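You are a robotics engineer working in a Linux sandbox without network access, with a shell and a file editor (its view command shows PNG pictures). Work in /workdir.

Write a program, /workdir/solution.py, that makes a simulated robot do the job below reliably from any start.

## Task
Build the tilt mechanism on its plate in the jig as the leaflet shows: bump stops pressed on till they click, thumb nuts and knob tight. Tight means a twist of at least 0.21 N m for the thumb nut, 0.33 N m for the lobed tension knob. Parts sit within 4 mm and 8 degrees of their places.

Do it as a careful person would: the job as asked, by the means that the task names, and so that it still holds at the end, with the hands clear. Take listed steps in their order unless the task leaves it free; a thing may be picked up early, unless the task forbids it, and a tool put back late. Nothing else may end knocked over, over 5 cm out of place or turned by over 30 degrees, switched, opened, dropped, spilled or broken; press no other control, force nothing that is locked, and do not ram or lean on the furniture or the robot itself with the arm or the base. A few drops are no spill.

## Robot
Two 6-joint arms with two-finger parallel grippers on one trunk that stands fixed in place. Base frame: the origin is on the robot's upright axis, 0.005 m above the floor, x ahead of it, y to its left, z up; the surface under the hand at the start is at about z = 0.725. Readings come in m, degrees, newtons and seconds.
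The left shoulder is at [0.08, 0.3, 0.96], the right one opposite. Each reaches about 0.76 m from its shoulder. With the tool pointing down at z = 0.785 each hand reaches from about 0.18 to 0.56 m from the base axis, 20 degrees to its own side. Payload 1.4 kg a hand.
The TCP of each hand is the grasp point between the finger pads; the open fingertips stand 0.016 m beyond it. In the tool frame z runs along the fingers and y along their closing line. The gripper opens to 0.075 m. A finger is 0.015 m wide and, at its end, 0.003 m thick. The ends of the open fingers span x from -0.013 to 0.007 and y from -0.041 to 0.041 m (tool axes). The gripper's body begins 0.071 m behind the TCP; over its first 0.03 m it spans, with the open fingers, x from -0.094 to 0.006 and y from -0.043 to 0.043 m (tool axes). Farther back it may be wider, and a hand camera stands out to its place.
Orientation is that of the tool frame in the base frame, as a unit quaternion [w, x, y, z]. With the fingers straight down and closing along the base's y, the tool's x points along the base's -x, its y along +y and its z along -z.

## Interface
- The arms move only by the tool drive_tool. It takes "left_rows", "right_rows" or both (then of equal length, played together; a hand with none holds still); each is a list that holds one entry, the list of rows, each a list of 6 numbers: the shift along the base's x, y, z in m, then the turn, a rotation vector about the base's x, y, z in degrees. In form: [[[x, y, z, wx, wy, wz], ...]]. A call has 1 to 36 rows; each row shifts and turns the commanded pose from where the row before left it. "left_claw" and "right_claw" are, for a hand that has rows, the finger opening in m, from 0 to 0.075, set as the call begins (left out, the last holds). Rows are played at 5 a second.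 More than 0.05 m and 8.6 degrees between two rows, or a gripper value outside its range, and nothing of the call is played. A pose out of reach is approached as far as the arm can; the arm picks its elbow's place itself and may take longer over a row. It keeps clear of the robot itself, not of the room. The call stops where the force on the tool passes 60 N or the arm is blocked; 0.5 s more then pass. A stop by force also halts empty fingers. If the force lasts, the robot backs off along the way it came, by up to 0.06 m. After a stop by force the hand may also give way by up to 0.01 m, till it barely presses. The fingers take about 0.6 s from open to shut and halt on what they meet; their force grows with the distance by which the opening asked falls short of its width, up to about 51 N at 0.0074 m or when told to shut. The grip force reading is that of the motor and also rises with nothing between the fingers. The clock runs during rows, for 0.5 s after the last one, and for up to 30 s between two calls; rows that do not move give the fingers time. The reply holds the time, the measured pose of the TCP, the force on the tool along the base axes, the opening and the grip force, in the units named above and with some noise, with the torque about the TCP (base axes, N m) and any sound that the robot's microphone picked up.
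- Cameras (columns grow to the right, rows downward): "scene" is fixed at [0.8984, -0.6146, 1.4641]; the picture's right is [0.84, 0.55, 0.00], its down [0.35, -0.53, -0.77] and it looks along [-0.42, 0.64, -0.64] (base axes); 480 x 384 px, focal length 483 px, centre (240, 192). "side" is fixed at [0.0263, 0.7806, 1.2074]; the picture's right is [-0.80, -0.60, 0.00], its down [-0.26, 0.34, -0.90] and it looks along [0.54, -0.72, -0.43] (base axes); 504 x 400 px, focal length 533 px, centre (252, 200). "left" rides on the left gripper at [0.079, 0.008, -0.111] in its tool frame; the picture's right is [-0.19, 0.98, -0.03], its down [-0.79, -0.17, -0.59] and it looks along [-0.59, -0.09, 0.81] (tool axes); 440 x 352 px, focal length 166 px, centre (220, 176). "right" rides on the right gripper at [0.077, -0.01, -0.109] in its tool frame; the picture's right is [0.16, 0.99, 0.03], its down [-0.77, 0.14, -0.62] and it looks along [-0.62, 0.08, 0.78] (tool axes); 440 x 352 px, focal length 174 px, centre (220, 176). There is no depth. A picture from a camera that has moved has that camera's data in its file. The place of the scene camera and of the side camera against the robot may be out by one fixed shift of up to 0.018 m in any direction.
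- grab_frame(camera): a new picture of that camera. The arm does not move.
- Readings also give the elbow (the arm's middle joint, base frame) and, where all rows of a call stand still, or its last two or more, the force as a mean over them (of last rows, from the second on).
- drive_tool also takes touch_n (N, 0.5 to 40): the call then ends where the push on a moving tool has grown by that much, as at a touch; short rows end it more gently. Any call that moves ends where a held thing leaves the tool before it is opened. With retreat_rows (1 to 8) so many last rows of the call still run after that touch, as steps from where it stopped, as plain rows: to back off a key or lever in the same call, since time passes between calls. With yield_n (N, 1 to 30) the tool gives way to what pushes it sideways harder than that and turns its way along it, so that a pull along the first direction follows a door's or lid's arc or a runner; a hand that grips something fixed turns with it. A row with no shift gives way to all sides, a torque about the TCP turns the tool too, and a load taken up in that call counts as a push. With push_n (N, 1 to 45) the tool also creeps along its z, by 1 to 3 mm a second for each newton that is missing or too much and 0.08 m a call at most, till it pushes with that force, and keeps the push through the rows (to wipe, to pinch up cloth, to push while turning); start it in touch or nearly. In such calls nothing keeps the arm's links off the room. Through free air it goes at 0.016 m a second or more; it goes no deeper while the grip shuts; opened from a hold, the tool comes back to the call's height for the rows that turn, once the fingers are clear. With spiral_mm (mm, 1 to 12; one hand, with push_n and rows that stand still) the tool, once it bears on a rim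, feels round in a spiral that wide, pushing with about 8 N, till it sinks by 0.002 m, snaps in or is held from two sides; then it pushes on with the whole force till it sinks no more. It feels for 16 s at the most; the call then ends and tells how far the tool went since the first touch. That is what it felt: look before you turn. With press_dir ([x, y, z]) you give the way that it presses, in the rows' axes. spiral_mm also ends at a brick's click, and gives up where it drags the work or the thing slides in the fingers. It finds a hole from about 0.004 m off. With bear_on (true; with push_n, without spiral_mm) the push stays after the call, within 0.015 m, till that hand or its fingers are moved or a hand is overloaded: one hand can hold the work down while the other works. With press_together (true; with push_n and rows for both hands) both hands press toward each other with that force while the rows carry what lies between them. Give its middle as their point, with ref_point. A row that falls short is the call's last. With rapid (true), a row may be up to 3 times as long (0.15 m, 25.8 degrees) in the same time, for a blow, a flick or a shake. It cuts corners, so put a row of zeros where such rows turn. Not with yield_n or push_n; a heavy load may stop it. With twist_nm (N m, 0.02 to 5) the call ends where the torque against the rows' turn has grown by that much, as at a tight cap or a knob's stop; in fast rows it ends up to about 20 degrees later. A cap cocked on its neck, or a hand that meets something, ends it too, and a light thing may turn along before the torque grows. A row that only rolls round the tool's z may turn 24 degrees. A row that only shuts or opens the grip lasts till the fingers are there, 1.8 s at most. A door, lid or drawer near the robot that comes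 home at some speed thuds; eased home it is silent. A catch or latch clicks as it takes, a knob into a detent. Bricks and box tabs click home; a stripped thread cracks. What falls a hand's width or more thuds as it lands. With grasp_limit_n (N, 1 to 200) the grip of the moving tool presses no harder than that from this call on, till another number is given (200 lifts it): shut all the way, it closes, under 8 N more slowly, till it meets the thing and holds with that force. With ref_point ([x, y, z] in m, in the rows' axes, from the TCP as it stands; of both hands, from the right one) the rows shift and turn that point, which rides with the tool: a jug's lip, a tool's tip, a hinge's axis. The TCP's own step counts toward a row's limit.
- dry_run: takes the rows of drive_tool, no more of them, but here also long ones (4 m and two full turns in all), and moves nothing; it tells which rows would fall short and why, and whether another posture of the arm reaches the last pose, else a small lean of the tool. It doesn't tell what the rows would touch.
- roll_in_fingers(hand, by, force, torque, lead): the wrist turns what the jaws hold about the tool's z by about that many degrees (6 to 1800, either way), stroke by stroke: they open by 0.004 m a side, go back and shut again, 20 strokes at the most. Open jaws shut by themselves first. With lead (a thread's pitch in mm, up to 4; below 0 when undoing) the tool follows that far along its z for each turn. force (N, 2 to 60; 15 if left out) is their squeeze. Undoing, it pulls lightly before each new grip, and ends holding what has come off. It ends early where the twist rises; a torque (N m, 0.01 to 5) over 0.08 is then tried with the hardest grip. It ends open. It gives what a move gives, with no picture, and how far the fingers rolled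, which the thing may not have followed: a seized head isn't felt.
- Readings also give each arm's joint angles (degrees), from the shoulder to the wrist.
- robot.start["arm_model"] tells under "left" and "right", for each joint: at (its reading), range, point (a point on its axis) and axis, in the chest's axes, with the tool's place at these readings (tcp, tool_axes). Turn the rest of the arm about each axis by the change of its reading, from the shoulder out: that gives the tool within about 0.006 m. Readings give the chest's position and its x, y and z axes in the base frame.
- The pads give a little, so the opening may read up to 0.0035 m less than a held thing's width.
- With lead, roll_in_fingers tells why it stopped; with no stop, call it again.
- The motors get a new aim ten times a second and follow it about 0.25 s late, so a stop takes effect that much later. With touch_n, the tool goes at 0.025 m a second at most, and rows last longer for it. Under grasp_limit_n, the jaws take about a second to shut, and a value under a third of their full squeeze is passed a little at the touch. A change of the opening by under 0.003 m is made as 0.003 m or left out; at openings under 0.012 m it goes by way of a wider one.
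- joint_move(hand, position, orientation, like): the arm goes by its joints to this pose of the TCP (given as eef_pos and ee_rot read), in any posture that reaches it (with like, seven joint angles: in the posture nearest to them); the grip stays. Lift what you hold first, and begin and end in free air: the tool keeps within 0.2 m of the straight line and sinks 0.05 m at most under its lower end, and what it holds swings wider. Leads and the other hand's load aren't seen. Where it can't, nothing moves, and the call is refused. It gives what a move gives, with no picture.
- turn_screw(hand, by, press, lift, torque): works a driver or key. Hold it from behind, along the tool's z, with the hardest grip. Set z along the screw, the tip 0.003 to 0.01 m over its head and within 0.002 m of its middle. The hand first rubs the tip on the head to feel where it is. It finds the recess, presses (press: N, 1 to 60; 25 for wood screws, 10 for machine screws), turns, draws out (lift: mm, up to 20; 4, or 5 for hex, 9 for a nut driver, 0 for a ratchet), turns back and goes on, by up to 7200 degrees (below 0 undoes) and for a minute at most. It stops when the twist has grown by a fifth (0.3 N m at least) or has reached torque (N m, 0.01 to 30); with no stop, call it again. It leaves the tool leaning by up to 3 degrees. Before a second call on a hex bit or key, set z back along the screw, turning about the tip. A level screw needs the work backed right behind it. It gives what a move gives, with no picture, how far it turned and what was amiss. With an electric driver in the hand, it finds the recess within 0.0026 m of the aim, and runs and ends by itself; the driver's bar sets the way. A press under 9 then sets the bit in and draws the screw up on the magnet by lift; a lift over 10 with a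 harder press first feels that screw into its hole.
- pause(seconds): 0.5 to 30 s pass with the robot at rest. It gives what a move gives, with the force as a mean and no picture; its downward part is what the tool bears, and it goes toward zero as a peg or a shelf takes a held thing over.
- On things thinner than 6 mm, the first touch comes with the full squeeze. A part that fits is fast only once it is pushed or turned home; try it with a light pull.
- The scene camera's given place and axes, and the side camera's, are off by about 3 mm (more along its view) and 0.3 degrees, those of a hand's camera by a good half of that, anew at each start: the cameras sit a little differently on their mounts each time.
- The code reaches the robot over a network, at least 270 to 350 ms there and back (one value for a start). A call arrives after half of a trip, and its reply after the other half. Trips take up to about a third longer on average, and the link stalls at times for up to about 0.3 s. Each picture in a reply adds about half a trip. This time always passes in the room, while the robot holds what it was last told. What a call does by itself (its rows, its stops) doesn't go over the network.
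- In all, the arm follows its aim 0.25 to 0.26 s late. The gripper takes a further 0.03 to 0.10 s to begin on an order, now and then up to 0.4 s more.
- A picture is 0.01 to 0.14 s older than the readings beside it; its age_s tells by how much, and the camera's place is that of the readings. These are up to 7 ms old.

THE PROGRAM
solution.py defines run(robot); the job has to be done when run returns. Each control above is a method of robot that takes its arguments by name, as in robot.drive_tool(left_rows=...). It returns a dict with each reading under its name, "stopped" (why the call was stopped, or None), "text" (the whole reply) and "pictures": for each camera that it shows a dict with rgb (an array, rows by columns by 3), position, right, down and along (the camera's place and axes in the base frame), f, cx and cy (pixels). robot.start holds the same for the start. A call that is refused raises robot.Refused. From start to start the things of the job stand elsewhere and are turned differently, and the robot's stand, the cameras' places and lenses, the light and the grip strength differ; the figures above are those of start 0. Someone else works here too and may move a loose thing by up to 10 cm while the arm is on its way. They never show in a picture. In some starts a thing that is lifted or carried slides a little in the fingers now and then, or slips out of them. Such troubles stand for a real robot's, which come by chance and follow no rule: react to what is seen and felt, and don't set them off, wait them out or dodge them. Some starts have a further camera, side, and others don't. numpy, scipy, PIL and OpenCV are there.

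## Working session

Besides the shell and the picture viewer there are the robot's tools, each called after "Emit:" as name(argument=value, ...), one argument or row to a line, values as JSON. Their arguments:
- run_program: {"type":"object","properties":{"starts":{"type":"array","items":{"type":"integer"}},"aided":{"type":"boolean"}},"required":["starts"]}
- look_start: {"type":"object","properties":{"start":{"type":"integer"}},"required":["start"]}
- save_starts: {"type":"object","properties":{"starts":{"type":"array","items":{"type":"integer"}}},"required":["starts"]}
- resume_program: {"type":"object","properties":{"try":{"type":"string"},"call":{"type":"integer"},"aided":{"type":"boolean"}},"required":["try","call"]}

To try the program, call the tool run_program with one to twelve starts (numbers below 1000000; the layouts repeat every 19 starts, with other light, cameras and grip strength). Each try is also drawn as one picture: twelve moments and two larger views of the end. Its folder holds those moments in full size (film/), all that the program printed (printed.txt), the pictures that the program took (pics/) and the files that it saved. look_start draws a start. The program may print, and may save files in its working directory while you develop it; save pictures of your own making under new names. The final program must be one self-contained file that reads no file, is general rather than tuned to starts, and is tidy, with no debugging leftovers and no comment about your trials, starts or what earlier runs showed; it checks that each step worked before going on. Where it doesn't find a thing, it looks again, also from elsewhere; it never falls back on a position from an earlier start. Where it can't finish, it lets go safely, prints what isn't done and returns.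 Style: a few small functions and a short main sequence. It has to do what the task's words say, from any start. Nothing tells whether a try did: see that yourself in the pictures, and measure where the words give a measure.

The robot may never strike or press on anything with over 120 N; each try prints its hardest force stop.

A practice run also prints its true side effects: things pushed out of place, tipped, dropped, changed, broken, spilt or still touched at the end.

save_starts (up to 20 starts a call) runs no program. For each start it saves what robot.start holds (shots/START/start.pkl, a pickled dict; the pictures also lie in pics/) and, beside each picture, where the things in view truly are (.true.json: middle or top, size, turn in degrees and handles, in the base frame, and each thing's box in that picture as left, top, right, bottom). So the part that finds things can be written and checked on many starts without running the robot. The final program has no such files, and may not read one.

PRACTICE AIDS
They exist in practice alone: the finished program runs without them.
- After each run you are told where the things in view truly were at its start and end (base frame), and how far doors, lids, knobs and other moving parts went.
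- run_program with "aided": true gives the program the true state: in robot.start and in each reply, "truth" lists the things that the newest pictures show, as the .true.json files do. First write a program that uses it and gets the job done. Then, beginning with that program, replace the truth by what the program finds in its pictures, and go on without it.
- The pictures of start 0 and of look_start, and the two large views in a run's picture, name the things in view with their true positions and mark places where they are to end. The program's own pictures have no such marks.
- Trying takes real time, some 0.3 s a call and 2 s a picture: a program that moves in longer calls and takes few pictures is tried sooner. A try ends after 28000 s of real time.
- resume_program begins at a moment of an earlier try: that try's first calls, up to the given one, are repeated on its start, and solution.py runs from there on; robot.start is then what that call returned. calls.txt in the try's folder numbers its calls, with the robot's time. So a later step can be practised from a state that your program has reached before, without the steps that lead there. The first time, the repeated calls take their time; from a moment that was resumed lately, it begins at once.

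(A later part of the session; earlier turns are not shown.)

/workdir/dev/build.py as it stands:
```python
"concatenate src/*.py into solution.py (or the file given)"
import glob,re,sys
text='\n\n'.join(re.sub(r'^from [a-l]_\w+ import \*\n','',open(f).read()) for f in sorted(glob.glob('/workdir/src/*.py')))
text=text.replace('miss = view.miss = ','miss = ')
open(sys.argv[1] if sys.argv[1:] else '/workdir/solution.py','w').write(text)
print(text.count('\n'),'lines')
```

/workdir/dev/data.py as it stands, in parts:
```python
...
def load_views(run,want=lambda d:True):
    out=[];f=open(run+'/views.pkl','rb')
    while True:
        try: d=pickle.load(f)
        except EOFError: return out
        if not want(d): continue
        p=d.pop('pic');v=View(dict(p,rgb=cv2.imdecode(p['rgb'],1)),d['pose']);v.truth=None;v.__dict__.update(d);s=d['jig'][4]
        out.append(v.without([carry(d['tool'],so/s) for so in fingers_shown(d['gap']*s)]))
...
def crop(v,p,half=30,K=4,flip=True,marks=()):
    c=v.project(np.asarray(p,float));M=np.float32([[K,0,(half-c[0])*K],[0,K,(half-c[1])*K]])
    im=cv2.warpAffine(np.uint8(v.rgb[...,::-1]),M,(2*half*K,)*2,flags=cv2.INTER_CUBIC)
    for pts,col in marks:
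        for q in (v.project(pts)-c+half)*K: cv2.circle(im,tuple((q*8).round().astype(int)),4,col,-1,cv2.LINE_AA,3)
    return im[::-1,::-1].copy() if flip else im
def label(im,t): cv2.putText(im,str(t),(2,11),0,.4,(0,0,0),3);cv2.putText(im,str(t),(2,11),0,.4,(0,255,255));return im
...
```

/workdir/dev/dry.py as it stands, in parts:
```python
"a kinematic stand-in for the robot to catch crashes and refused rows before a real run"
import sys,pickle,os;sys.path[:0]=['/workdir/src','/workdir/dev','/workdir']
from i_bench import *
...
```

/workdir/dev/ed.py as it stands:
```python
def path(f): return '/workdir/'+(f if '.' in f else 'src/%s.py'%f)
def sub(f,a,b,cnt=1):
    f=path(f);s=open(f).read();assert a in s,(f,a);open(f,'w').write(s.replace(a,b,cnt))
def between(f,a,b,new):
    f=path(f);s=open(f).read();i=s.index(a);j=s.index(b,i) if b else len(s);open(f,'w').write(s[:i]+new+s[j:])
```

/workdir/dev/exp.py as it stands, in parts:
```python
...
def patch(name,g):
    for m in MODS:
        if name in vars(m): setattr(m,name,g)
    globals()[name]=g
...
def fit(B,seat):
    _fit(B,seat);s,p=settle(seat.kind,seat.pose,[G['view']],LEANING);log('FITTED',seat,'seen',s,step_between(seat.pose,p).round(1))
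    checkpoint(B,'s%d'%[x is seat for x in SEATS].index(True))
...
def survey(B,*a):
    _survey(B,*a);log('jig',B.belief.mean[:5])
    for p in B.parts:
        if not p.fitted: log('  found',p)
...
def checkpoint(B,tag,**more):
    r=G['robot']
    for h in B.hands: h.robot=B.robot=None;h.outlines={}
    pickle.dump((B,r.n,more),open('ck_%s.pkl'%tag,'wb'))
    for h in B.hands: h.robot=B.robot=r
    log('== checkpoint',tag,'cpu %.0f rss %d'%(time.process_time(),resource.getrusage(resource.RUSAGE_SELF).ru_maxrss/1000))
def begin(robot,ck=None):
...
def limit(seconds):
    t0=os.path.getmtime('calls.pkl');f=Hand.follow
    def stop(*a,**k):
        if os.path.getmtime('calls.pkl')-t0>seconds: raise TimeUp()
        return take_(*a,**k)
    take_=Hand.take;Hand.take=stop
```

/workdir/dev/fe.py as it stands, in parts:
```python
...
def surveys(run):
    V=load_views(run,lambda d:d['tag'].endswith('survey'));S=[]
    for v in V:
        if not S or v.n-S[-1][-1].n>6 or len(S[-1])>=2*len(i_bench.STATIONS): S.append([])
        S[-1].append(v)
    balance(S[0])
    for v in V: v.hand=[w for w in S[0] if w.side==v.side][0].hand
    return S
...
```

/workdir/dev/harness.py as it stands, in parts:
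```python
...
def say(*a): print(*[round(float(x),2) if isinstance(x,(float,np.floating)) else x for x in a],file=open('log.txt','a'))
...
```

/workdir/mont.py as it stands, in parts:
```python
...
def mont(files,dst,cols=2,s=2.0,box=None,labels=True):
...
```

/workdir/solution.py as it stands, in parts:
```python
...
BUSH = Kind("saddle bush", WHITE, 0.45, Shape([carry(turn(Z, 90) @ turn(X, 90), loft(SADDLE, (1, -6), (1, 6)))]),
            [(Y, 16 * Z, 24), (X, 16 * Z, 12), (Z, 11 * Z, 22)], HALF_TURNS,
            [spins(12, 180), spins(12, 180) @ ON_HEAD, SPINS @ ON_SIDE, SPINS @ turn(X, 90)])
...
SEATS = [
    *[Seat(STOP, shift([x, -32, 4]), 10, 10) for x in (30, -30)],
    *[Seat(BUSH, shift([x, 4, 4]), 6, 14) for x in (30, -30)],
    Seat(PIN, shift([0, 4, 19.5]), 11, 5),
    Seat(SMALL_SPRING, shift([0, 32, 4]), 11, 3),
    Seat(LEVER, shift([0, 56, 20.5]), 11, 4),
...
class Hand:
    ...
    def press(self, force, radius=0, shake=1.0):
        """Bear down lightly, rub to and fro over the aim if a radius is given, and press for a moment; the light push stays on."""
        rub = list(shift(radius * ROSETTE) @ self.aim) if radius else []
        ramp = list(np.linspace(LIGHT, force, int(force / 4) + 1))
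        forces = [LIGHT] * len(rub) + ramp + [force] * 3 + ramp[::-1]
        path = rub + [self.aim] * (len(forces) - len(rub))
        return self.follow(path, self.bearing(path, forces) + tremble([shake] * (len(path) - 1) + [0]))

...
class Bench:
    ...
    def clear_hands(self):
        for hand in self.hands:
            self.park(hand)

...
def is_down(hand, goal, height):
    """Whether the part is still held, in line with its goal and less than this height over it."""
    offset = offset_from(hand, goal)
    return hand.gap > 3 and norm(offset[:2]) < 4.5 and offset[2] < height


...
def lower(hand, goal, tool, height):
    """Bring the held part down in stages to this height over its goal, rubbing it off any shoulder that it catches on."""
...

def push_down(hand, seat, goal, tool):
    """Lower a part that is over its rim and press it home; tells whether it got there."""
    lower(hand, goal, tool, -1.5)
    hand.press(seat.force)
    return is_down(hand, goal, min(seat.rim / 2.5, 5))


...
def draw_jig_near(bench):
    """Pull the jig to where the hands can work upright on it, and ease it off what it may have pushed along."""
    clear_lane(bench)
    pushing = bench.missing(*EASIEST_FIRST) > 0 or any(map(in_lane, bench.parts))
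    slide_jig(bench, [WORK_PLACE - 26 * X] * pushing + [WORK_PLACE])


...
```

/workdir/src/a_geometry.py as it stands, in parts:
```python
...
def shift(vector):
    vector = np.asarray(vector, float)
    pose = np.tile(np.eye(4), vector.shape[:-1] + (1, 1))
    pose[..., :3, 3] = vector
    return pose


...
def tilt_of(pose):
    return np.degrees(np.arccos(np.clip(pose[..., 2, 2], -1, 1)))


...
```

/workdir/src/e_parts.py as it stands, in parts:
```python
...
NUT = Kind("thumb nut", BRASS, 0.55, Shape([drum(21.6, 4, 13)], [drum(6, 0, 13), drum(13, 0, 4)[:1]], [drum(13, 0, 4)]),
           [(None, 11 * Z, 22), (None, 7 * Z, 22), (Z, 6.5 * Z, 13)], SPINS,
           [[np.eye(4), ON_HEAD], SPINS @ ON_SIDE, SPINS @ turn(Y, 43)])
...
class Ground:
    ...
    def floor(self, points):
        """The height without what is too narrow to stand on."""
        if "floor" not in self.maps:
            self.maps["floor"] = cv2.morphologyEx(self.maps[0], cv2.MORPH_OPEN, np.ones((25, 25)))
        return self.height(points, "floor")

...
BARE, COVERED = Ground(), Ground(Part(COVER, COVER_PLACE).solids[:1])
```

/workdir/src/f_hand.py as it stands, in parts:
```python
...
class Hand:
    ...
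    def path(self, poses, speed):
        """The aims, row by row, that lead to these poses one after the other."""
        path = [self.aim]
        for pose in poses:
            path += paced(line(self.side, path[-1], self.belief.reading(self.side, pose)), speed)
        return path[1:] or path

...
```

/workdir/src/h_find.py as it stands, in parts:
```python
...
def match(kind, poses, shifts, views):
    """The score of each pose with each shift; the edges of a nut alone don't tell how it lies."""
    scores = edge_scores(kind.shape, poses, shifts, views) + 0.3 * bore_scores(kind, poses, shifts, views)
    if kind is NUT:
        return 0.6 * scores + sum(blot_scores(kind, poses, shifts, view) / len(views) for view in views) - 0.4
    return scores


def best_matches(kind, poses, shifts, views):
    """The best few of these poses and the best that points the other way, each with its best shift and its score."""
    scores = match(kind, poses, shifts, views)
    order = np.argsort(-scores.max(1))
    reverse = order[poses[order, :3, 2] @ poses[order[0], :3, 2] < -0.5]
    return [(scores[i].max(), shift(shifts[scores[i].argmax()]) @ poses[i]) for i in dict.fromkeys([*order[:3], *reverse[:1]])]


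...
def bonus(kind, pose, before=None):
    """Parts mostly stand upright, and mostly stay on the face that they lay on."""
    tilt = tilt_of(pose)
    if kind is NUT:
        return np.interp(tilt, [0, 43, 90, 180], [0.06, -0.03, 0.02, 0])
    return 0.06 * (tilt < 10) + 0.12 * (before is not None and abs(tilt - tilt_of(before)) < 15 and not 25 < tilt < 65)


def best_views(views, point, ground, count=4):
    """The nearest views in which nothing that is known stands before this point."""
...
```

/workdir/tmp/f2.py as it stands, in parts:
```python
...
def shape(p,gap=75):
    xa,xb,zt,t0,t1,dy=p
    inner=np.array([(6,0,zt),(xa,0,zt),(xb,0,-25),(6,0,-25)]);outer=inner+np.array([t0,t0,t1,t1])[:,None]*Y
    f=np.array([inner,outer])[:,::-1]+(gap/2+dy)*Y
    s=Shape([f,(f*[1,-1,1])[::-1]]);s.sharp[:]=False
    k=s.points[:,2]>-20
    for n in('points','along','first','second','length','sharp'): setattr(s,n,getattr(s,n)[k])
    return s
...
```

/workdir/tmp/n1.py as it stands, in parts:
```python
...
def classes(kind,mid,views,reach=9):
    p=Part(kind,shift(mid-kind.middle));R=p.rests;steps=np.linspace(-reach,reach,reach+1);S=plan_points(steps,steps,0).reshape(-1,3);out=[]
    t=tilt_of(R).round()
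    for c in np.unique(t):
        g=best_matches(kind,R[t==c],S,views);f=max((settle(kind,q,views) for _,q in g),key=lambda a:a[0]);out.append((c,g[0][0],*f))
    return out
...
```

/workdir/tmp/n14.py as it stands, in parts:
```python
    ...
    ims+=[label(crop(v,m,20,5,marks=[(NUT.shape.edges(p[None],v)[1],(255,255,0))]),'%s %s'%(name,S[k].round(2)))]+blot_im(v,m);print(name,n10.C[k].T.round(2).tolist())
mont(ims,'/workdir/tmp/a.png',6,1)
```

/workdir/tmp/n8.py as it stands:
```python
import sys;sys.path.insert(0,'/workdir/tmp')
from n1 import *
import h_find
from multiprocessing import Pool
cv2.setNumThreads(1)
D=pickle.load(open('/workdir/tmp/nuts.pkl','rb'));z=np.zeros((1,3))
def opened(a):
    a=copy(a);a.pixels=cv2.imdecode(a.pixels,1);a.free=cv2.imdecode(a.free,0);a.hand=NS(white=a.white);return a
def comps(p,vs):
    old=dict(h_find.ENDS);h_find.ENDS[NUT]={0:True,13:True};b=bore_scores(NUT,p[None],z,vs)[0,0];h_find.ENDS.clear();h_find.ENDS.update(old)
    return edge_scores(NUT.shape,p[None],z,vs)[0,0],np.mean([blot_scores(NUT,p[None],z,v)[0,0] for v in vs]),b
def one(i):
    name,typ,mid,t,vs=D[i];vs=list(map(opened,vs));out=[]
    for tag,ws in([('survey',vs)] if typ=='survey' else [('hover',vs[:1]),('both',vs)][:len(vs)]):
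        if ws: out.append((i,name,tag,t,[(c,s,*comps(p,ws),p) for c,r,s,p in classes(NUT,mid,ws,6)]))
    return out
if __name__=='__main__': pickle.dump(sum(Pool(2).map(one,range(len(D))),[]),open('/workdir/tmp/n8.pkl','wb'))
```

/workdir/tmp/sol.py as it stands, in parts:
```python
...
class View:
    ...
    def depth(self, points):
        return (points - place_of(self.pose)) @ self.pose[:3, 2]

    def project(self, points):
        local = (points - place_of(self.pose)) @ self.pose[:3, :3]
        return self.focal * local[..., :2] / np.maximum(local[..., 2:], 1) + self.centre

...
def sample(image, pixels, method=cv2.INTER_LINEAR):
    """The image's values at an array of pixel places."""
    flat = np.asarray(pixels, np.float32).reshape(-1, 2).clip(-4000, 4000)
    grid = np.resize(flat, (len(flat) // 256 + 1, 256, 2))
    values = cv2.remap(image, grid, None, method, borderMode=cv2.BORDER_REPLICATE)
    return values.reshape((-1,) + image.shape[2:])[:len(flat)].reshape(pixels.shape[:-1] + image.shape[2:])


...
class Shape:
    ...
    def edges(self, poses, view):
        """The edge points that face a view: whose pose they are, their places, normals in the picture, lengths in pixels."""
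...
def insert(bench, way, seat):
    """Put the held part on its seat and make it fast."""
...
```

```bash
cd /workdir; cat > tmp/n15.py <<'E'
import sys;sys.path.insert(0,'/workdir/tmp')
from n8 import *
from fe import surveys
def blot_im(v,m):
    centre, zoom = v.project(m), 1.3 * max(v.depth(m), 30) / v.focal
    raw=sample(v.pixels, centre + np.mgrid[-50:51, -50:51].T / zoom);patch = np.log(np.float32(raw) + 6)
    w,g = ((cue - np.percentile(cue, 70) - 0.5).clip(0,1) for cue in (3 * (patch[..., 0] - patch[..., 2]), 5 * patch.mean(-1)))
    return [cv2.resize(np.uint8(x)[::-1,::-1],(200,200)) for x in(raw[...,::-1],np.dstack([0*w,g,w])*255)]
CASES=[(46,296,(158,-287,10)),(46,402,(158,-287,10)),(5,260,(-93,-33,10)),(5,281,(-90,-366,10)),(5,246,(-112,48,6)),(72,211,(-105,-240,6)),(72,244,(-90,-315,6)),(72,226,(162,-201,10)),(1,434,(121,184,10)),(1,354,(121,184,10)),(115,387,(-2,235,10)),(23,342,(-89,-235,6))]
if __name__=='__main__':
  ims=[];keep=[]
  for s,n,m in CASES:
    run='runs/031_start%d'%s;S=surveys(run)[0];v=load_views(run,lambda d:n-2<=d['n']<=n)[-1];v.hand=[w for w in S if w.side==v.side][0].hand
    m=np.array(m,float);r=classes(NUT,m,[v],5);p=max(r,key=lambda x:x[2])[3]
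    print(s,v.n,v.agree,np.array([x[2] for x in r]),*np.array([comps(x[3],[v]) for x in r]).T)
    ims+=[label(crop(v,m,20,5,marks=[(NUT.shape.edges(p[None],v)[1],(255,255,0))]),'%d %d'%(s,n))]+blot_im(v,m)
  mont(ims,'/workdir/tmp/a.png',6,1)
E
python3 tmp/n15.py
```

```text
46 296 127 [-0.21 -0.18 -0.15 -0.19] [0.   0.17 0.26 0.05] [-0.02 -0.01  0.   -0.  ] [0. 0. 0. 0.]
46 402 100 [-0.24 -0.19 -0.18 -0.27] [0.1  0.24 0.28 0.05] [-0.15 -0.13 -0.12 -0.17] [0. 0. 0. 0.]
5 260 145 [0.17 0.18 0.19 0.19] [0.34 0.38 0.19 0.33] [0.35 0.33 0.48 0.36] [0.1  0.11 0.   0.16]
5 281 67 [0.21 0.3  0.25 0.21] [0.3  0.32 0.19 0.28] [0.38 0.37 0.53 0.4 ] [0.25 0.73 0.   0.25]
5 244 139 [0.43 0.29 0.37 0.41] [0.41 0.2  0.33 0.3 ] [0.58 0.52 0.46 0.63] [0.02 0.28 0.64 0.  ]
72 210 155 [0.39 0.28 0.22 0.21] [0.47 0.29 0.26 0.26] [0.46 0.44 0.46 0.42] [0.25 0.39 0.   0.21]
72 244 95 [0.44 0.4  0.46 0.4 ] [0.44 0.44 0.27 0.37] [0.52 0.49 0.7  0.52] [0.28 0.24 0.   0.3 ]
72 226 110 [0.38 0.36 0.43 0.37] [0.35 0.35 0.21 0.3 ] [0.57 0.54 0.7  0.59] [0.   0.09 0.   0.  ]
1 434 76 [0.61 0.59 0.6  0.63] [0.43 0.43 0.34 0.42] [0.73 0.7  0.8  0.76] [0.14 0.19 0.   0.1 ]
1 354 83 [0.55 0.58 0.5  0.57] [0.36 0.43 0.27 0.35] [0.73 0.71 0.74 0.76] [0.   0.04 0.   0.04]
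115 387 124 [0.3  0.39 0.46 0.35] [0.19 0.24 0.19 0.16] [0.56 0.6  0.75 0.6 ] [0.13 0.27 0.   0.27]
23 341 63 [0.71 0.42 0.35 0.46] [0.59 0.36 0.33 0.32] [0.68 0.53 0.55 0.64] [0.41 0.38 0.   0.15]
```

View /workdir/tmp/a.png

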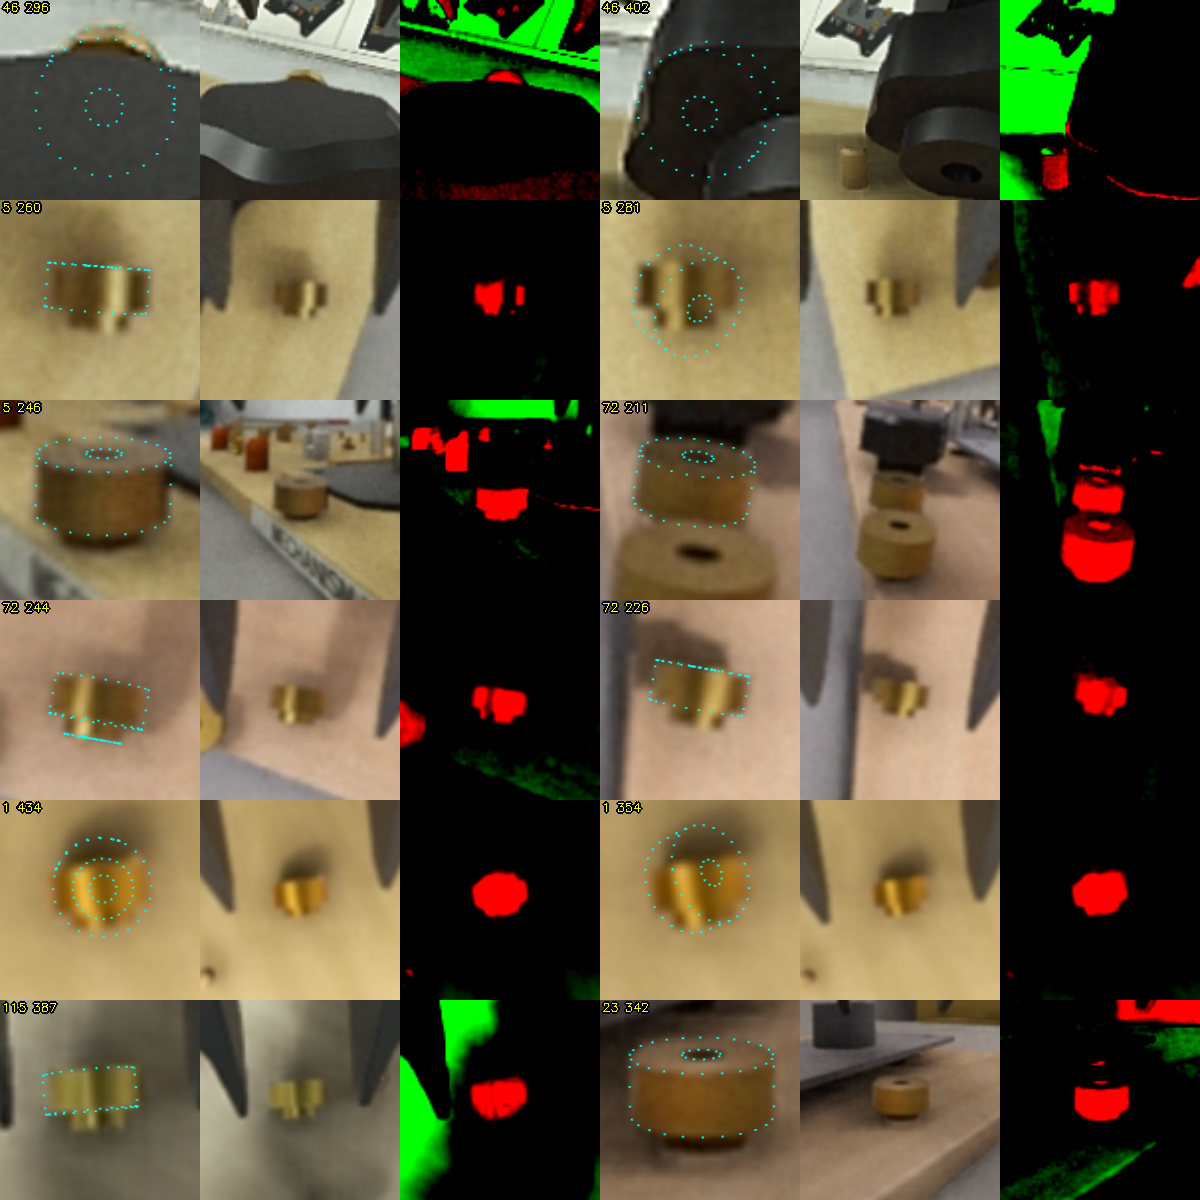

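```bash
cd /workdir && python3 - <<'E'
import sys;sys.path.insert(0,'dev')
from ed import *
between('h_find','def bonus(','def best_views','''def bonus(kind, pose, before=None):
    """Parts mostly stand upright, and mostly stay on the face that they lay on."""
    tilt = tilt_of(pose)
    stays = before is not None and abs(tilt - tilt_of(before)) < 15
    if kind is NUT:
        return np.interp(tilt, [0, 43, 90, 180], [0.06, -0.03, 0.02 + 0.12 * stays, 0.06 * stays])
    return 0.06 * (tilt < 10) + 0.12 * (stays and not 25 < tilt < 65)


''')
E
cat > tmp/n16.py <<'E'
import sys;sys.path.insert(0,'/workdir/tmp')
from n8 import *
from fe import surveys
ims=[]
for s,n,m in[(5,384,(-88,-364,6)),(72,323,(-90,-315,6)),(23,76,(-90,-235,6)),(1,436,(121,184,10)),(72,244,(162,-201,10))]:
    V=[S for S in surveys('runs/031_start%d'%s) if S[0].n>=n][0];m=np.array(m,float);vs=best_views(V,m,BARE);r=classes(NUT,m,vs,5);p=max(r,key=lambda x:x[2])[3]
    print(s,n,np.array([x[2] for x in r]),*np.array([comps(x[3],vs) for x in r]).T,BARE.floor(m+[[0,0,0],[8,0,0],[14,0,0]]))
    ims+=[label(crop(v,m,20,5,marks=[(NUT.shape.edges(p[None],v)[1],(255,255,0))]),'%d %d'%(s,v.n)) for v in vs]
mont(ims,'/workdir/tmp/a.png',4,1)
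E
python3 tmp/n16.py
```

```text
5 384 [0.66 0.46 0.31 0.67] [0.58 0.42 0.41 0.58] [0.56 0.45 0.45 0.57] [0.81 0.89 0.1  0.78] [0. 0. 0.]
72 323 [0.34 0.33 0.48 0.29] [0.46 0.39 0.32 0.42] [0.44 0.47 0.55 0.42] [0.12 0.15 0.74 0.13] [0. 0. 0.]
23 76 [1.09 0.84 0.55 0.98] [0.77 0.54 0.37 0.59] [0.85 0.75 0.73 0.86] [0.98 0.91 0.01 0.9 ] [0. 0. 0.]
1 436 [0.68 0.69 0.81 0.54] [0.53 0.54 0.55 0.44] [0.76 0.77 0.86 0.68] [0.   0.   0.14 0.  ] [0. 0. 0.]
72 244 [0.41 0.47 0.52 0.36] [0.45 0.48 0.43 0.38] [0.53 0.58 0.64 0.52] [0.04 0.   0.13 0.03] [0. 0. 0.]
```

View /workdir/tmp/a.png

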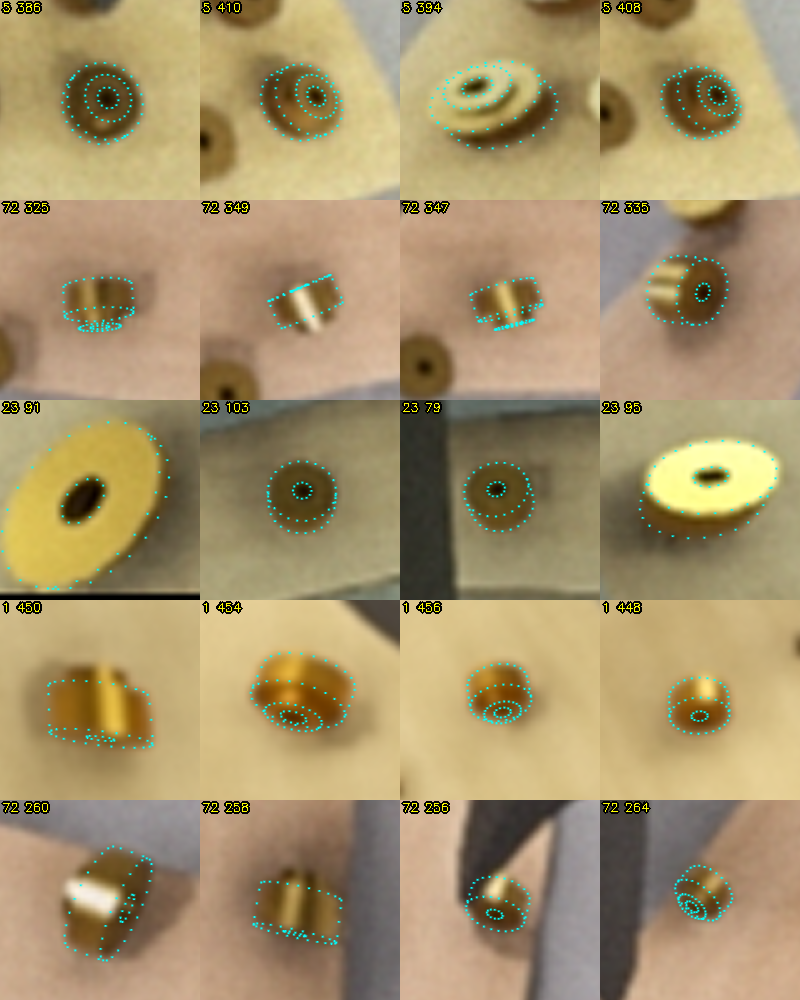

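```bash
cd /workdir && python3 - <<'E'
import sys;sys.path.insert(0,'dev')
from ed import *
between('h_find','def best_matches(','def colours_at','''def best_matches(kind, poses, shifts, views):
    """The best few of these poses, the best that points the other way and a nut's first two, each with its best shift and its score."""
    scores = match(kind, poses, shifts, views)
    order = np.argsort(-scores.max(1))
    reverse = order[poses[order, :3, 2] @ poses[order[0], :3, 2] < -0.5]
    chosen = dict.fromkeys([*order[:3], *reverse[:1], *range(2 * (kind is NUT))])
    return [(scores[i].max(), shift(shifts[scores[i].argmax()]) @ poses[i]) for i in chosen]


''')
E
sed -n '/def press/,/^    def [a-oq-z]/p' src/f_hand.py; sed -n '/def bearing/,/^    def [ac-z]/p' src/f_hand.py; for d in runs/027_* runs/023_*; do echo -n "${d#runs/} "; grep "FITTED Seat(saddle\|FITTED Seat(pivot" $d/log.txt | sed -E 's/.*seen ([0-9.]+) \[ *([^ ]+) +([^ ]+) +([^ ]+).*/\4/' | tr '\n' ' '; grep "press14" $d/log.txt | sed -E 's/.*part \[ *[^ ]+ +[^ ]+ +([^] ]+).*/\1/' | tr '\n' ' ' | sed 's/^/| /'; echo; done
```

```text
    def press(self, force, radius=0, shake=1.0):
        """Bear down lightly, rub to and fro over the aim if a radius is given, and press for a moment; the light push stays on."""
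        rub = list(shift(radius * ROSETTE) @ self.aim) if radius else []
        ramp = list(np.linspace(LIGHT, force, int(force / 4) + 1))
        forces = [LIGHT] * len(rub) + ramp + [force] * 3 + ramp[::-1]
        path = rub + [self.aim] * (len(forces) - len(rub))
        return self.follow(path, self.bearing(path, forces) + tremble([shake] * (len(path) - 1) + [0]))

    def find_fingers(self, picture, mount):
    def bearing(self, path, forces, direction=-Z):
        """The leads for the joints that make the tool press with these forces along a path."""
        return np.reshape(forces, (-1, 1)) * [pressing(self.side, row, direction) for row in joint_angles(self.side, np.array(path))]

    def press(self, force, radius=0, shake=1.0):
027_start39 3.8 2.8 0.4 | 3.4 3.4 
027_start41 2.9 6.4 0.1 | 5.7 5.1 10. 4.3 
027_start42 3.1 6. 1.7 | 6.5 6.1 8.8 4.7 
027_start44 0.7 3.1 -3.1 | 3.2 4.7 
027_start46 2.8 2.4 -0.5 | 2.9 8.4 3.4 
027_start48 3. | 4.6 
027_start49 2.2 3. 0.9 | 3.5 5.1 
027_start56 2. 3.2 0.3 | 2.1 3.7 
027_start72 0.9 3.1 0.1 | 3.2 4.6 
027_start74 3. 5.4 1.2 | 4.4 4.6 
023_start19 4.1 2.5 0.5 | 5. 4.4 3.2 
023_start21 3.2 1.3 1.7 | 3.9 3.9 
023_start31 1.2 3.9 0.5 | 3.4 4.7 4.7 
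023_start43 2.2 4.3 -1.9 | 10.9 3.4 3.7 
023_start47 2.4 2.5 2.8 | 5.5 4.4 
023_start51 4.2 2.2 2. | 5.8 3.6 4.8 
023_start52 2.7 4.9 -1.6 | 5.8 5.3 6.4 5.8 
023_start55 3.2 1.1 0.8 | 4.3 7.4 6.7 7.5 7.1 16.8 7.2 7. 7. 7.5 17.6 6.8 6.2 
023_start64 5.6 5. 2.1 | 5.9 5.2 5.6 
023_start73 1.7 5.3 1.1 | 3.1 7.4 6.9 7.3 6.8 4.4 
```

```bash
cd /workdir && cat > dev/main_032.py <<'E'
import sys;sys.path.insert(0,'/workdir/dev')
from exp import *
import exp
def push_down2(hand,seat,goal,tool):
    lower(hand,goal,tool,-1.5);hand.press(seat.force)
    if seat.kind is BUSH and is_down(hand,goal,4):
        hand.press(22);hand.press(30,shake=False)
    return is_down(hand,goal,min(seat.rim/2.5,5))
patch('push_down',push_down2)
def run(robot):
    B=begin(robot);limit(3000)
    try:
        B.survey();checkpoint(B,'survey')
        draw_jig_near(B)
        for seat in SEATS[2:5]: exp.fit(B,seat)
        B.clear_hands()
    except BaseException: say(traceback.format_exc())
E
cp dev/main_032.py solution.py; timeout 500 python3 dev/dry.py 3 2>&1 | tail -5 | cut -c1-200
```

```text
(no output)
```

Emit:
run_program(
  starts=[55,110,111,117,119,41],
)

```text
start 55: the program ran to its end; ended at 750 s after 350 calls; force stops 0; side effects: none; picture: runs/032_start55/film.png
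truly, at the start (base frame, m): saddle bush middle [0.383, 0.07, 0.741], turned -154.0 degrees; saddle bush middle [0.428, 0.167, 0.753], turned -155.0 degrees; pivot pin middle [0.481, 0.198, 0.76], turned 87.0 degrees; small spring middle [0.645, 0.136, 0.749], turned 121.0 degrees; height lever rod middle [0.549, 0.25, 0.76], turned -93.0 degrees; spacer sleeve middle [0.668, 0.155, 0.757], turned -129.0 degrees; spacer sleeve middle [0.437, 0.081, 0.757], turned -40.0 degrees; spacer sleeve middle [0.615, -0.076, 0.757], turned 25.0 degrees; spacer sleeve middle [0.663, -0.068, 0.757], turned 179.0 degrees; mechanism cover middle [0.487, -0.357, 0.768], turned 126.0 degrees; tension spring middle [0.579, -0.275, 0.761], turned -48.0 degrees; thrust disc middle [0.58, -0.318, 0.752], turned -93.0 degrees; bump stop middle [0.561, 0.171, 0.75], turned -89.0 degrees; bump stop middle [0.672, 0.241, 0.75], turned 118.0 degrees; thumb nut middle [0.648, -0.358, 0.748], turned -17.0 degrees; thumb nut middle [0.369, -0.146, 0.737], turned 75.0 degrees
truly, at the end (base frame, m): saddle bush middle [0.371, -0.01, 0.757], turned -92.0 degrees; saddle bush middle [0.428, -0.012, 0.757], turned -92.0 degrees; pivot pin middle [0.399, -0.011, 0.76], turned 88.0 degrees; small spring middle [0.537, 0.211, 0.749], turned 122.0 degrees; height lever rod middle [0.44, 0.323, 0.76], turned -92.0 degrees; spacer sleeve middle [0.56, 0.23, 0.757], turned -128.0 degrees; spacer sleeve middle [0.33, 0.153, 0.757], turned -40.0 degrees; spacer sleeve middle [0.51, -0.002, 0.757], turned 25.0 degrees; spacer sleeve middle [0.557, 0.006, 0.757], turned 179.0 degrees; mechanism cover middle [0.386, -0.285, 0.768], turned 127.0 degrees; tension spring middle [0.476, -0.201, 0.761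], turned -47.0 degrees; thrust disc middle [0.478, -0.244, 0.752], turned -92.0 degrees; bump stop middle [0.321, 0.315, 0.752], turned 78.0 degrees; bump stop middle [0.331, 0.212, 0.752], turned -144.0 degrees; thumb nut middle [0.547, -0.284, 0.748], turned -17.0 degrees; thumb nut middle [0.308, -0.03, 0.748], turned 99.0 degrees

start 110: the program ran to its end; ended at 627 s after 299 calls; force stops 0; side effects: none; picture: runs/032_start110/film.png
truly, at the start (base frame, m): saddle bush middle [0.616, 0.308, 0.743], turned -88.0 degrees; saddle bush middle [0.406, 0.189, 0.743], turned -101.0 degrees; pivot pin middle [0.455, 0.31, 0.75], turned 95.0 degrees; small spring middle [0.646, 0.339, 0.739], turned 148.0 degrees; height lever rod middle [0.515, 0.371, 0.75], turned -85.0 degrees; spacer sleeve middle [0.428, 0.267, 0.747], turned 47.0 degrees; spacer sleeve middle [0.562, 0.324, 0.747], turned 54.0 degrees; spacer sleeve middle [0.629, 0.207, 0.747], turned 16.0 degrees; spacer sleeve middle [0.64, 0.256, 0.747], turned -102.0 degrees; mechanism cover middle [0.539, -0.2, 0.758], turned -78.0 degrees; tension spring middle [0.647, -0.024, 0.751], turned -94.0 degrees; thrust disc middle [0.627, -0.186, 0.742], turned -85.0 degrees; bump stop middle [0.488, 0.211, 0.74], turned 134.0 degrees; bump stop middle [0.4, 0.152, 0.74], turned -64.0 degrees; thumb nut middle [0.439, -0.208, 0.738], turned 119.0 degrees; thumb nut middle [0.698, -0.263, 0.738], turned 165.0 degrees
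truly, at the end (base frame, m): saddle bush middle [0.371, 0.017, 0.747], turned 92.0 degrees; saddle bush middle [0.429, 0.02, 0.747], turned -89.0 degrees; pivot pin middle [0.399, 0.018, 0.751], turned 92.0 degrees; small spring middle [0.546, 0.314, 0.739], turned 144.0 degrees; height lever rod middle [0.418, 0.355, 0.75], turned -88.0 degrees; spacer sleeve middle [0.324, 0.257, 0.747], turned 43.0 degrees; spacer sleeve middle [0.462, 0.305, 0.747], turned 51.0 degrees; spacer sleeve middle [0.521, 0.183, 0.747], turned 12.0 degrees; spacer sleeve middle [0.535, 0.232, 0.747], turned -106.0 degrees; mechanism cover middle [0.406, -0.217, 0.758], turned -82.0 degrees; tension spring middle [0.524, -0.048, 0.751], turned -98.0 degrees; thrust disc middle [0.494, -0.208, 0.742], turned -88.0 degrees; bump stop middle [0.348, 0.177, 0.742], turned -121.0 degrees; bump stop middle [0.362, -0.353, 0.742], turned -91.0 degrees; thumb nut middle [0.306, -0.218, 0.738], turned 116.0 degrees; thumb nut middle [0.561, -0.289, 0.738], turned 161.0 degrees

start 111: the program ran to its end; ended at 975 s after 453 calls; force stops 0; side effects: none; picture: runs/032_start111/film.png
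truly, at the start (base frame, m): saddle bush middle [0.652, 0.227, 0.749], turned -58.0 degrees; saddle bush middle [0.381, -0.063, 0.733], turned -117.0 degrees; pivot pin middle [0.474, 0.178, 0.756], turned -90.0 degrees; small spring middle [0.553, 0.143, 0.745], turned 47.0 degrees; height lever rod middle [0.537, 0.233, 0.756], turned -90.0 degrees; spacer sleeve middle [0.615, 0.135, 0.752], turned -15.0 degrees; spacer sleeve middle [0.405, 0.043, 0.752], turned -89.0 degrees; spacer sleeve middle [0.675, -0.196, 0.752], turned 38.0 degrees; spacer sleeve middle [0.707, -0.089, 0.733], turned -97.0 degrees; mechanism cover middle [0.523, -0.338, 0.764], turned 97.0 degrees; tension spring middle [0.659, -0.239, 0.757], turned 142.0 degrees; thrust disc middle [0.596, -0.32, 0.748], turned -90.0 degrees; bump stop middle [0.442, 0.064, 0.746], turned 148.0 degrees; bump stop middle [0.452, 0.133, 0.746], turned 99.0 degrees; thumb nut middle [0.385, -0.235, 0.733], turned 45.0 degrees; thumb nut middle [0.404, -0.292, 0.744], turned 157.0 degrees
truly, at the end (base frame, m): saddle bush middle [0.372, 0.003, 0.752], turned 91.0 degrees; saddle bush middle [0.428, 0.004, 0.752], turned 91.0 degrees; pivot pin middle [0.4, 0.003, 0.756], turned -90.0 degrees; small spring middle [0.44, 0.242, 0.745], turned 47.0 degrees; height lever rod middle [0.422, 0.332, 0.756], turned -89.0 degrees; spacer sleeve middle [0.501, 0.235, 0.752], turned -14.0 degrees; spacer sleeve middle [0.292, 0.141, 0.752], turned -88.0 degrees; spacer sleeve middle [0.566, -0.095, 0.752], turned 39.0 degrees; spacer sleeve middle [0.335, 0.177, 0.752], turned 89.0 degrees; mechanism cover middle [0.416, -0.238, 0.764], turned 98.0 degrees; tension spring middle [0.55, -0.138, 0.757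], turned 143.0 degrees; thrust disc middle [0.488, -0.219, 0.748], turned -89.0 degrees; bump stop middle [0.332, -0.362, 0.748], turned -81.0 degrees; bump stop middle [0.308, 0.231, 0.748], turned -157.0 degrees; thumb nut middle [0.313, -0.006, 0.744], turned 70.0 degrees; thumb nut middle [0.296, -0.195, 0.744], turned 158.0 degrees

start 117: the program ran to its end; ended at 825 s after 384 calls; force stops 0; side effects: none; picture: runs/032_start117/film.png
truly, at the start (base frame, m): saddle bush middle [0.481, 0.227, 0.746], turned -160.0 degrees; saddle bush middle [0.403, 0.153, 0.746], turned 166.0 degrees; pivot pin middle [0.481, 0.326, 0.753], turned 88.0 degrees; small spring middle [0.683, 0.346, 0.742], turned -148.0 degrees; height lever rod middle [0.549, 0.381, 0.753], turned -92.0 degrees; spacer sleeve middle [0.672, 0.288, 0.749], turned 96.0 degrees; spacer sleeve middle [0.553, 0.236, 0.749], turned 38.0 degrees; spacer sleeve middle [0.638, 0.173, 0.749], turned -69.0 degrees; spacer sleeve middle [0.634, 0.082, 0.749], turned -102.0 degrees; mechanism cover middle [0.508, -0.223, 0.761], turned 88.0 degrees; tension spring middle [0.67, -0.126, 0.754], turned 106.0 degrees; thrust disc middle [0.594, -0.196, 0.745], turned -92.0 degrees; bump stop middle [0.379, 0.197, 0.733], turned -169.0 degrees; bump stop middle [0.422, 0.261, 0.743], turned 134.0 degrees; thumb nut middle [0.4, 0.004, 0.741], turned 102.0 degrees; thumb nut middle [0.38, -0.127, 0.729], turned -12.0 degrees
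truly, at the end (base frame, m): saddle bush middle [0.376, 0.002, 0.75], turned -90.0 degrees; saddle bush middle [0.435, 0.003, 0.75], turned -89.0 degrees; pivot pin middle [0.405, 0.003, 0.753], turned 91.0 degrees; small spring middle [0.567, 0.315, 0.742], turned -146.0 degrees; height lever rod middle [0.43, 0.345, 0.753], turned -89.0 degrees; spacer sleeve middle [0.557, 0.257, 0.749], turned 98.0 degrees; spacer sleeve middle [0.44, 0.2, 0.749], turned 40.0 degrees; spacer sleeve middle [0.527, 0.14, 0.749], turned -67.0 degrees; spacer sleeve middle [0.526, 0.05, 0.749], turned -100.0 degrees; mechanism cover middle [0.412, -0.26, 0.761], turned 91.0 degrees; tension spring middle [0.57, -0.157, 0.754], turned 108.0 degrees; thrust disc middle [0.497, -0.229, 0.745], turned -89.0 degrees; bump stop middle [0.329, 0.154, 0.745], turned -142.0 degrees; bump stop middle [0.315, -0.229, 0.745], turned -180.0 degrees; thumb nut middle [0.296, -0.037, 0.741], turned 104.0 degrees; thumb nut middle [0.317, -0.153, 0.741], turned -34.0 degrees

start 119: the program ran to its end; ended at 696 s after 324 calls; force stops 0; side effects: none; picture: runs/032_start119/film.png
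truly, at the start (base frame, m): saddle bush middle [0.606, 0.326, 0.753], turned 104.0 degrees; saddle bush middle [0.457, 0.221, 0.753], turned 92.0 degrees; pivot pin middle [0.448, 0.343, 0.76], turned -88.0 degrees; small spring middle [0.403, 0.26, 0.749], turned -111.0 degrees; height lever rod middle [0.513, 0.403, 0.76], turned -88.0 degrees; spacer sleeve middle [0.635, 0.316, 0.756], turned 75.0 degrees; spacer sleeve middle [0.366, 0.153, 0.745], turned 7.0 degrees; spacer sleeve middle [0.656, -0.004, 0.756], turned 110.0 degrees; spacer sleeve middle [0.566, -0.125, 0.756], turned -102.0 degrees; mechanism cover middle [0.497, -0.231, 0.768], turned 124.0 degrees; tension spring middle [0.651, -0.089, 0.761], turned -152.0 degrees; thrust disc middle [0.6, -0.18, 0.752], turned -88.0 degrees; bump stop middle [0.399, 0.214, 0.75], turned 175.0 degrees; bump stop middle [0.392, 0.178, 0.75], turned -133.0 degrees; thumb nut middle [0.387, 0.094, 0.748], turned 57.0 degrees; thumb nut middle [0.37, -0.166, 0.736], turned 86.0 degrees
truly, at the end (base frame, m): saddle bush middle [0.379, 0.008, 0.757], turned 91.0 degrees; saddle bush middle [0.439, 0.009, 0.757], turned 91.0 degrees; pivot pin middle [0.41, 0.008, 0.761], turned -89.0 degrees; small spring middle [0.318, 0.217, 0.749], turned -112.0 degrees; height lever rod middle [0.433, 0.356, 0.76], turned -89.0 degrees; spacer sleeve middle [0.552, 0.266, 0.756], turned 73.0 degrees; spacer sleeve middle [0.434, 0.179, 0.756], turned -4.0 degrees; spacer sleeve middle [0.564, -0.055, 0.756], turned 109.0 degrees; spacer sleeve middle [0.47, -0.173, 0.756], turned -103.0 degrees; mechanism cover middle [0.399, -0.277, 0.768], turned 123.0 degrees; tension spring middle [0.556, -0.139, 0.761],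 turned -154.0 degrees; thrust disc middle [0.503, -0.229, 0.752], turned -89.0 degrees; bump stop middle [0.313, 0.345, 0.752], turned 94.0 degrees; bump stop middle [0.313, 0.145, 0.752], turned -104.0 degrees; thumb nut middle [0.298, 0.051, 0.748], turned 55.0 degrees; thumb nut middle [0.314, -0.016, 0.748], turned -156.0 degrees

start 41: the program ran to its end; ended at 685 s after 331 calls; force stops 0; side effects: none; picture: runs/032_start41/film.png
truly, at the start (base frame, m): saddle bush middle [0.481, 0.227, 0.746], turned -160.0 degrees; saddle bush middle [0.403, 0.153, 0.746], turned 166.0 degrees; pivot pin middle [0.481, 0.326, 0.753], turned 88.0 degrees; small spring middle [0.683, 0.346, 0.742], turned -148.0 degrees; height lever rod middle [0.549, 0.381, 0.753], turned -92.0 degrees; spacer sleeve middle [0.672, 0.288, 0.749], turned 96.0 degrees; spacer sleeve middle [0.553, 0.236, 0.749], turned 38.0 degrees; spacer sleeve middle [0.638, 0.173, 0.749], turned -70.0 degrees; spacer sleeve middle [0.634, 0.082, 0.749], turned -102.0 degrees; mechanism cover middle [0.508, -0.223, 0.761], turned 88.0 degrees; tension spring middle [0.67, -0.126, 0.754], turned 106.0 degrees; thrust disc middle [0.594, -0.196, 0.745], turned -92.0 degrees; bump stop middle [0.379, 0.197, 0.733], turned -169.0 degrees; bump stop middle [0.422, 0.261, 0.743], turned 134.0 degrees; thumb nut middle [0.4, 0.004, 0.741], turned 102.0 degrees; thumb nut middle [0.38, -0.127, 0.729], turned -12.0 degrees
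truly, at the end (base frame, m): saddle bush middle [0.373, 0.002, 0.75], turned -89.0 degrees; saddle bush middle [0.432, 0.003, 0.75], turned -89.0 degrees; pivot pin middle [0.403, 0.003, 0.753], turned 91.0 degrees; small spring middle [0.563, 0.314, 0.742], turned -146.0 degrees; height lever rod middle [0.428, 0.345, 0.753], turned -90.0 degrees; spacer sleeve middle [0.554, 0.257, 0.749], turned 98.0 degrees; spacer sleeve middle [0.437, 0.2, 0.749], turned 40.0 degrees; spacer sleeve middle [0.524, 0.14, 0.749], turned -68.0 degrees; spacer sleeve middle [0.523, 0.049, 0.749], turned -100.0 degrees; mechanism cover middle [0.407, -0.26, 0.761], turned 91.0 degrees; tension spring middle [0.566, -0.158, 0.754], turned 108.0 degrees; thrust disc middle [0.493, -0.23, 0.745], turned -90.0 degrees; bump stop middle [0.326, 0.153, 0.745], turned -145.0 degrees; bump stop middle [0.311, -0.24, 0.745], turned -179.0 degrees; thumb nut middle [0.292, -0.037, 0.741], turned 104.0 degrees; thumb nut middle [0.312, -0.152, 0.741], turned 13.0 degrees
```

```bash
cd /workdir && for d in runs/032_*; do echo -n "${d#runs/} "; grep -E "press(14|22|30)" $d/log.txt | sed -E 's/.*press([0-9]+).*F \[ *[^ ]+ +[^ ]+ +([^] ]+).*part \[ *[^ ]+ +[^ ]+ +([^] ]+).*/\1:\3(\2)/' | tr '\n' ' '; grep -ciE "click|snap" $d/log.txt; done; python3 - <<'E'
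import sys;sys.path.insert(0,'dev')
from ed import *
sub('k_fit','''    hand.press(seat.force)
    return is_down(hand, goal, min(seat.rim / 2.5, 5))''','''    hand.press(seat.force)
    if seat.kind is BUSH and is_down(hand, goal, 4):
        hand.press(22)
        hand.press(30, shake=False)
    return is_down(hand, goal, min(seat.rim / 2.5, 5))''')
sub('k_fit','Lower a part that is over its rim and press it home; tells whether it got there.','Lower a part that is over its rim and press it home, a bush firmly; tells whether it got there.')
E
python3 dev/build.py && python3 dev/lint.py solution.py; wc -l solution.py; diff solution.py old/solution_028.py; timeout 400 python3 dev/dry.py 3 2>&1 | tail -3 | cut -c1-200
```

```text
032_start110 14:9.(1.) 14:5.1(3.) 22:3.1(3.) 30:3.2(3.) 14:5.7(3.) 14:4.9(2.) 22:3.3(4.) 30:3.3(1.) 0
032_start111 14:3.8(2.) 22:3.8(1.) 30:3.4(4.) 14:5.9(2.) 22:5.3(4.) 30:5.2(3.) 0
032_start117 14:6.4(2.) 14:6.1(1.) 22:3.8(1.) 30:3.6(5.) 14:7.8(-0.) 14:8.8(-3.) 14:17.3(-0.) 14:7.6(2.) 14:7.6(-2.) 14:13.9(-1.) 14:9.1(0.) 14:10.1(3.) 14:4.6(3.) 22:3.2(2.) 30:2.9(4.) 0
032_start119 14:6.(0.) 14:5.6(2.) 22:3.5(1.) 30:3.6(2.) 14:5.4(-1.) 14:4.5(4.) 22:3.3(0.) 30:3.(4.) 0
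032_start41 14:5.9(3.) 22:3.6(2.) 30:3.1(4.) 14:4.9(3.) 22:3.6(2.) 30:3.2(1.) 0
032_start55 14:5.(1.) 14:4.6(3.) 22:3.8(2.) 30:3.9(1.) 14:6.5(2.) 14:6.6(2.) 22:5.3(2.) 30:5.2(1.) 0
2054 lines
unused [] twice ['PLATE']
unused attrs set() []
move_part long 25
widths [(120, 68), (130, 19), (140, 5)]
2054 solution.py
1216c1216
< ENDS = {SLEEVE: {0: True, 30: True}, NUT: {0: True, 13: True}, KNOB: {0: True}, STOP: {21: False}}
---
> ENDS = {SLEEVE: {0: True, 30: True}, KNOB: {0: True}, STOP: {21: False}}
1268,1283d1267
< def blot_scores(kind, poses, shifts, view):
<     """For each pose with each shift: up to 1 where the part's outline is filled with a warm colour or a glare that ends there."""
<     middle, scores = carry(poses[0], kind.middle), []
<     centre, zoom = view.project(middle), 1.3 * max(view.depth(middle), 30) / view.focal
<     patch = np.log(np.float32(sample(view.pixels, centre + np.mgrid[-50:51, -50:51].T / zoom)) + 6)
<     warmth, glare = ((cue - np.percentile(cue, 70) - 0.5).clip(0) for cue in (3 * (patch[..., 0] - patch[..., 2]), 5 * patch.mean(-1)))
<     blot = np.minimum(warmth + glare, 1)
<     for pose in poses:
<         inside = np.zeros((55, 55), np.float32)
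<         for solid in Part(kind, pose).solids:
<             cv2.fillConvexPoly(inside, cv2.convexHull(np.int32((view.project(solid).reshape(-1, 2) - centre) * 0.96 * zoom + 27.5).clip(0, 54)), 1)
<         pattern = (2 * inside - cv2.dilate(inside, np.ones((9, 9)))) / inside.sum()
<         scores.append(sample(cv2.filter2D(blot, -1, pattern), (view.project(middle + shifts) - centre) * zoom + 50))
<     return np.array(scores)
< 
< 
1285,1289c1269
<     """The score of each pose with each shift; the edges of a nut alone don't tell how it lies."""
<     scores = edge_scores(kind.shape, poses, shifts, views) + 0.3 * bore_scores(kind, poses, shifts, views)
<     if kind is NUT:
<         return 0.6 * scores + sum(blot_scores(kind, poses, shifts, view) / len(views) for view in views) - 0.4
<     return scores
---
>     return edge_scores(kind.shape, poses, shifts, views) + 0.3 * bore_scores(kind, poses, shifts, views)
1293c1273
<     """The best few of these poses, the best that points the other way and a nut's first two, each with its best shift and its score."""
---
>     """The best few of these poses and the best that points the other way, each with its best shift and its score."""
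1297,1298c1277
<     chosen = dict.fromkeys([*order[:3], *reverse[:1], *range(2 * (kind is NUT))])
<     return [(scores[i].max(), shift(shifts[scores[i].argmax()]) @ poses[i]) for i in chosen]
---
>     return [(scores[i].max(), shift(shifts[scores[i].argmax()]) @ poses[i]) for i in dict.fromkeys([*order[:3], *reverse[:1]])]
1343c1322
<     return max(found, key=lambda guess: guess[0] + bonus(kind, guess[1], part.pose))
---
>     return max(found, key=lambda guess: guess[0] + bonus(guess[1], part.pose))
1346c1325
< def bonus(kind, pose, before=None):
---
> def bonus(pose, before=None):
1349,1352c1328
<     stays = before is not None and abs(tilt - tilt_of(before)) < 15
<     if kind is NUT:
<         return np.interp(tilt, [0, 43, 90, 180], [0.06, -0.03, 0.02 + 0.12 * stays, 0.06 * stays])
<     return 0.06 * (tilt < 10) + 0.12 * (stays and not 25 < tilt < 65)
---
>     return 0.06 * (tilt < 10) + 0.12 * (before is not None and abs(tilt - tilt_of(before)) < 15 and not 25 < tilt < 65)
1423c1399
<     for score, pose in sorted(found, key=lambda guess: -guess[0] - bonus(kind, guess[1])):
---
>     for score, pose in sorted(found, key=lambda guess: -guess[0] - bonus(guess[1])):
1819c1795
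<     """Lower a part that is over its rim and press it home, a bush firmly; tells whether it got there."""
---
>     """Lower a part that is over its rim and press it home; tells whether it got there."""
1822,1824d1797
<     if seat.kind is BUSH and is_down(hand, goal, 4):
<         hand.press(22)
<         hand.press(30, shake=False)
Not fitted: a tension spring.
Not fitted: a thrust disc.
Not fitted: a tension knob.
```

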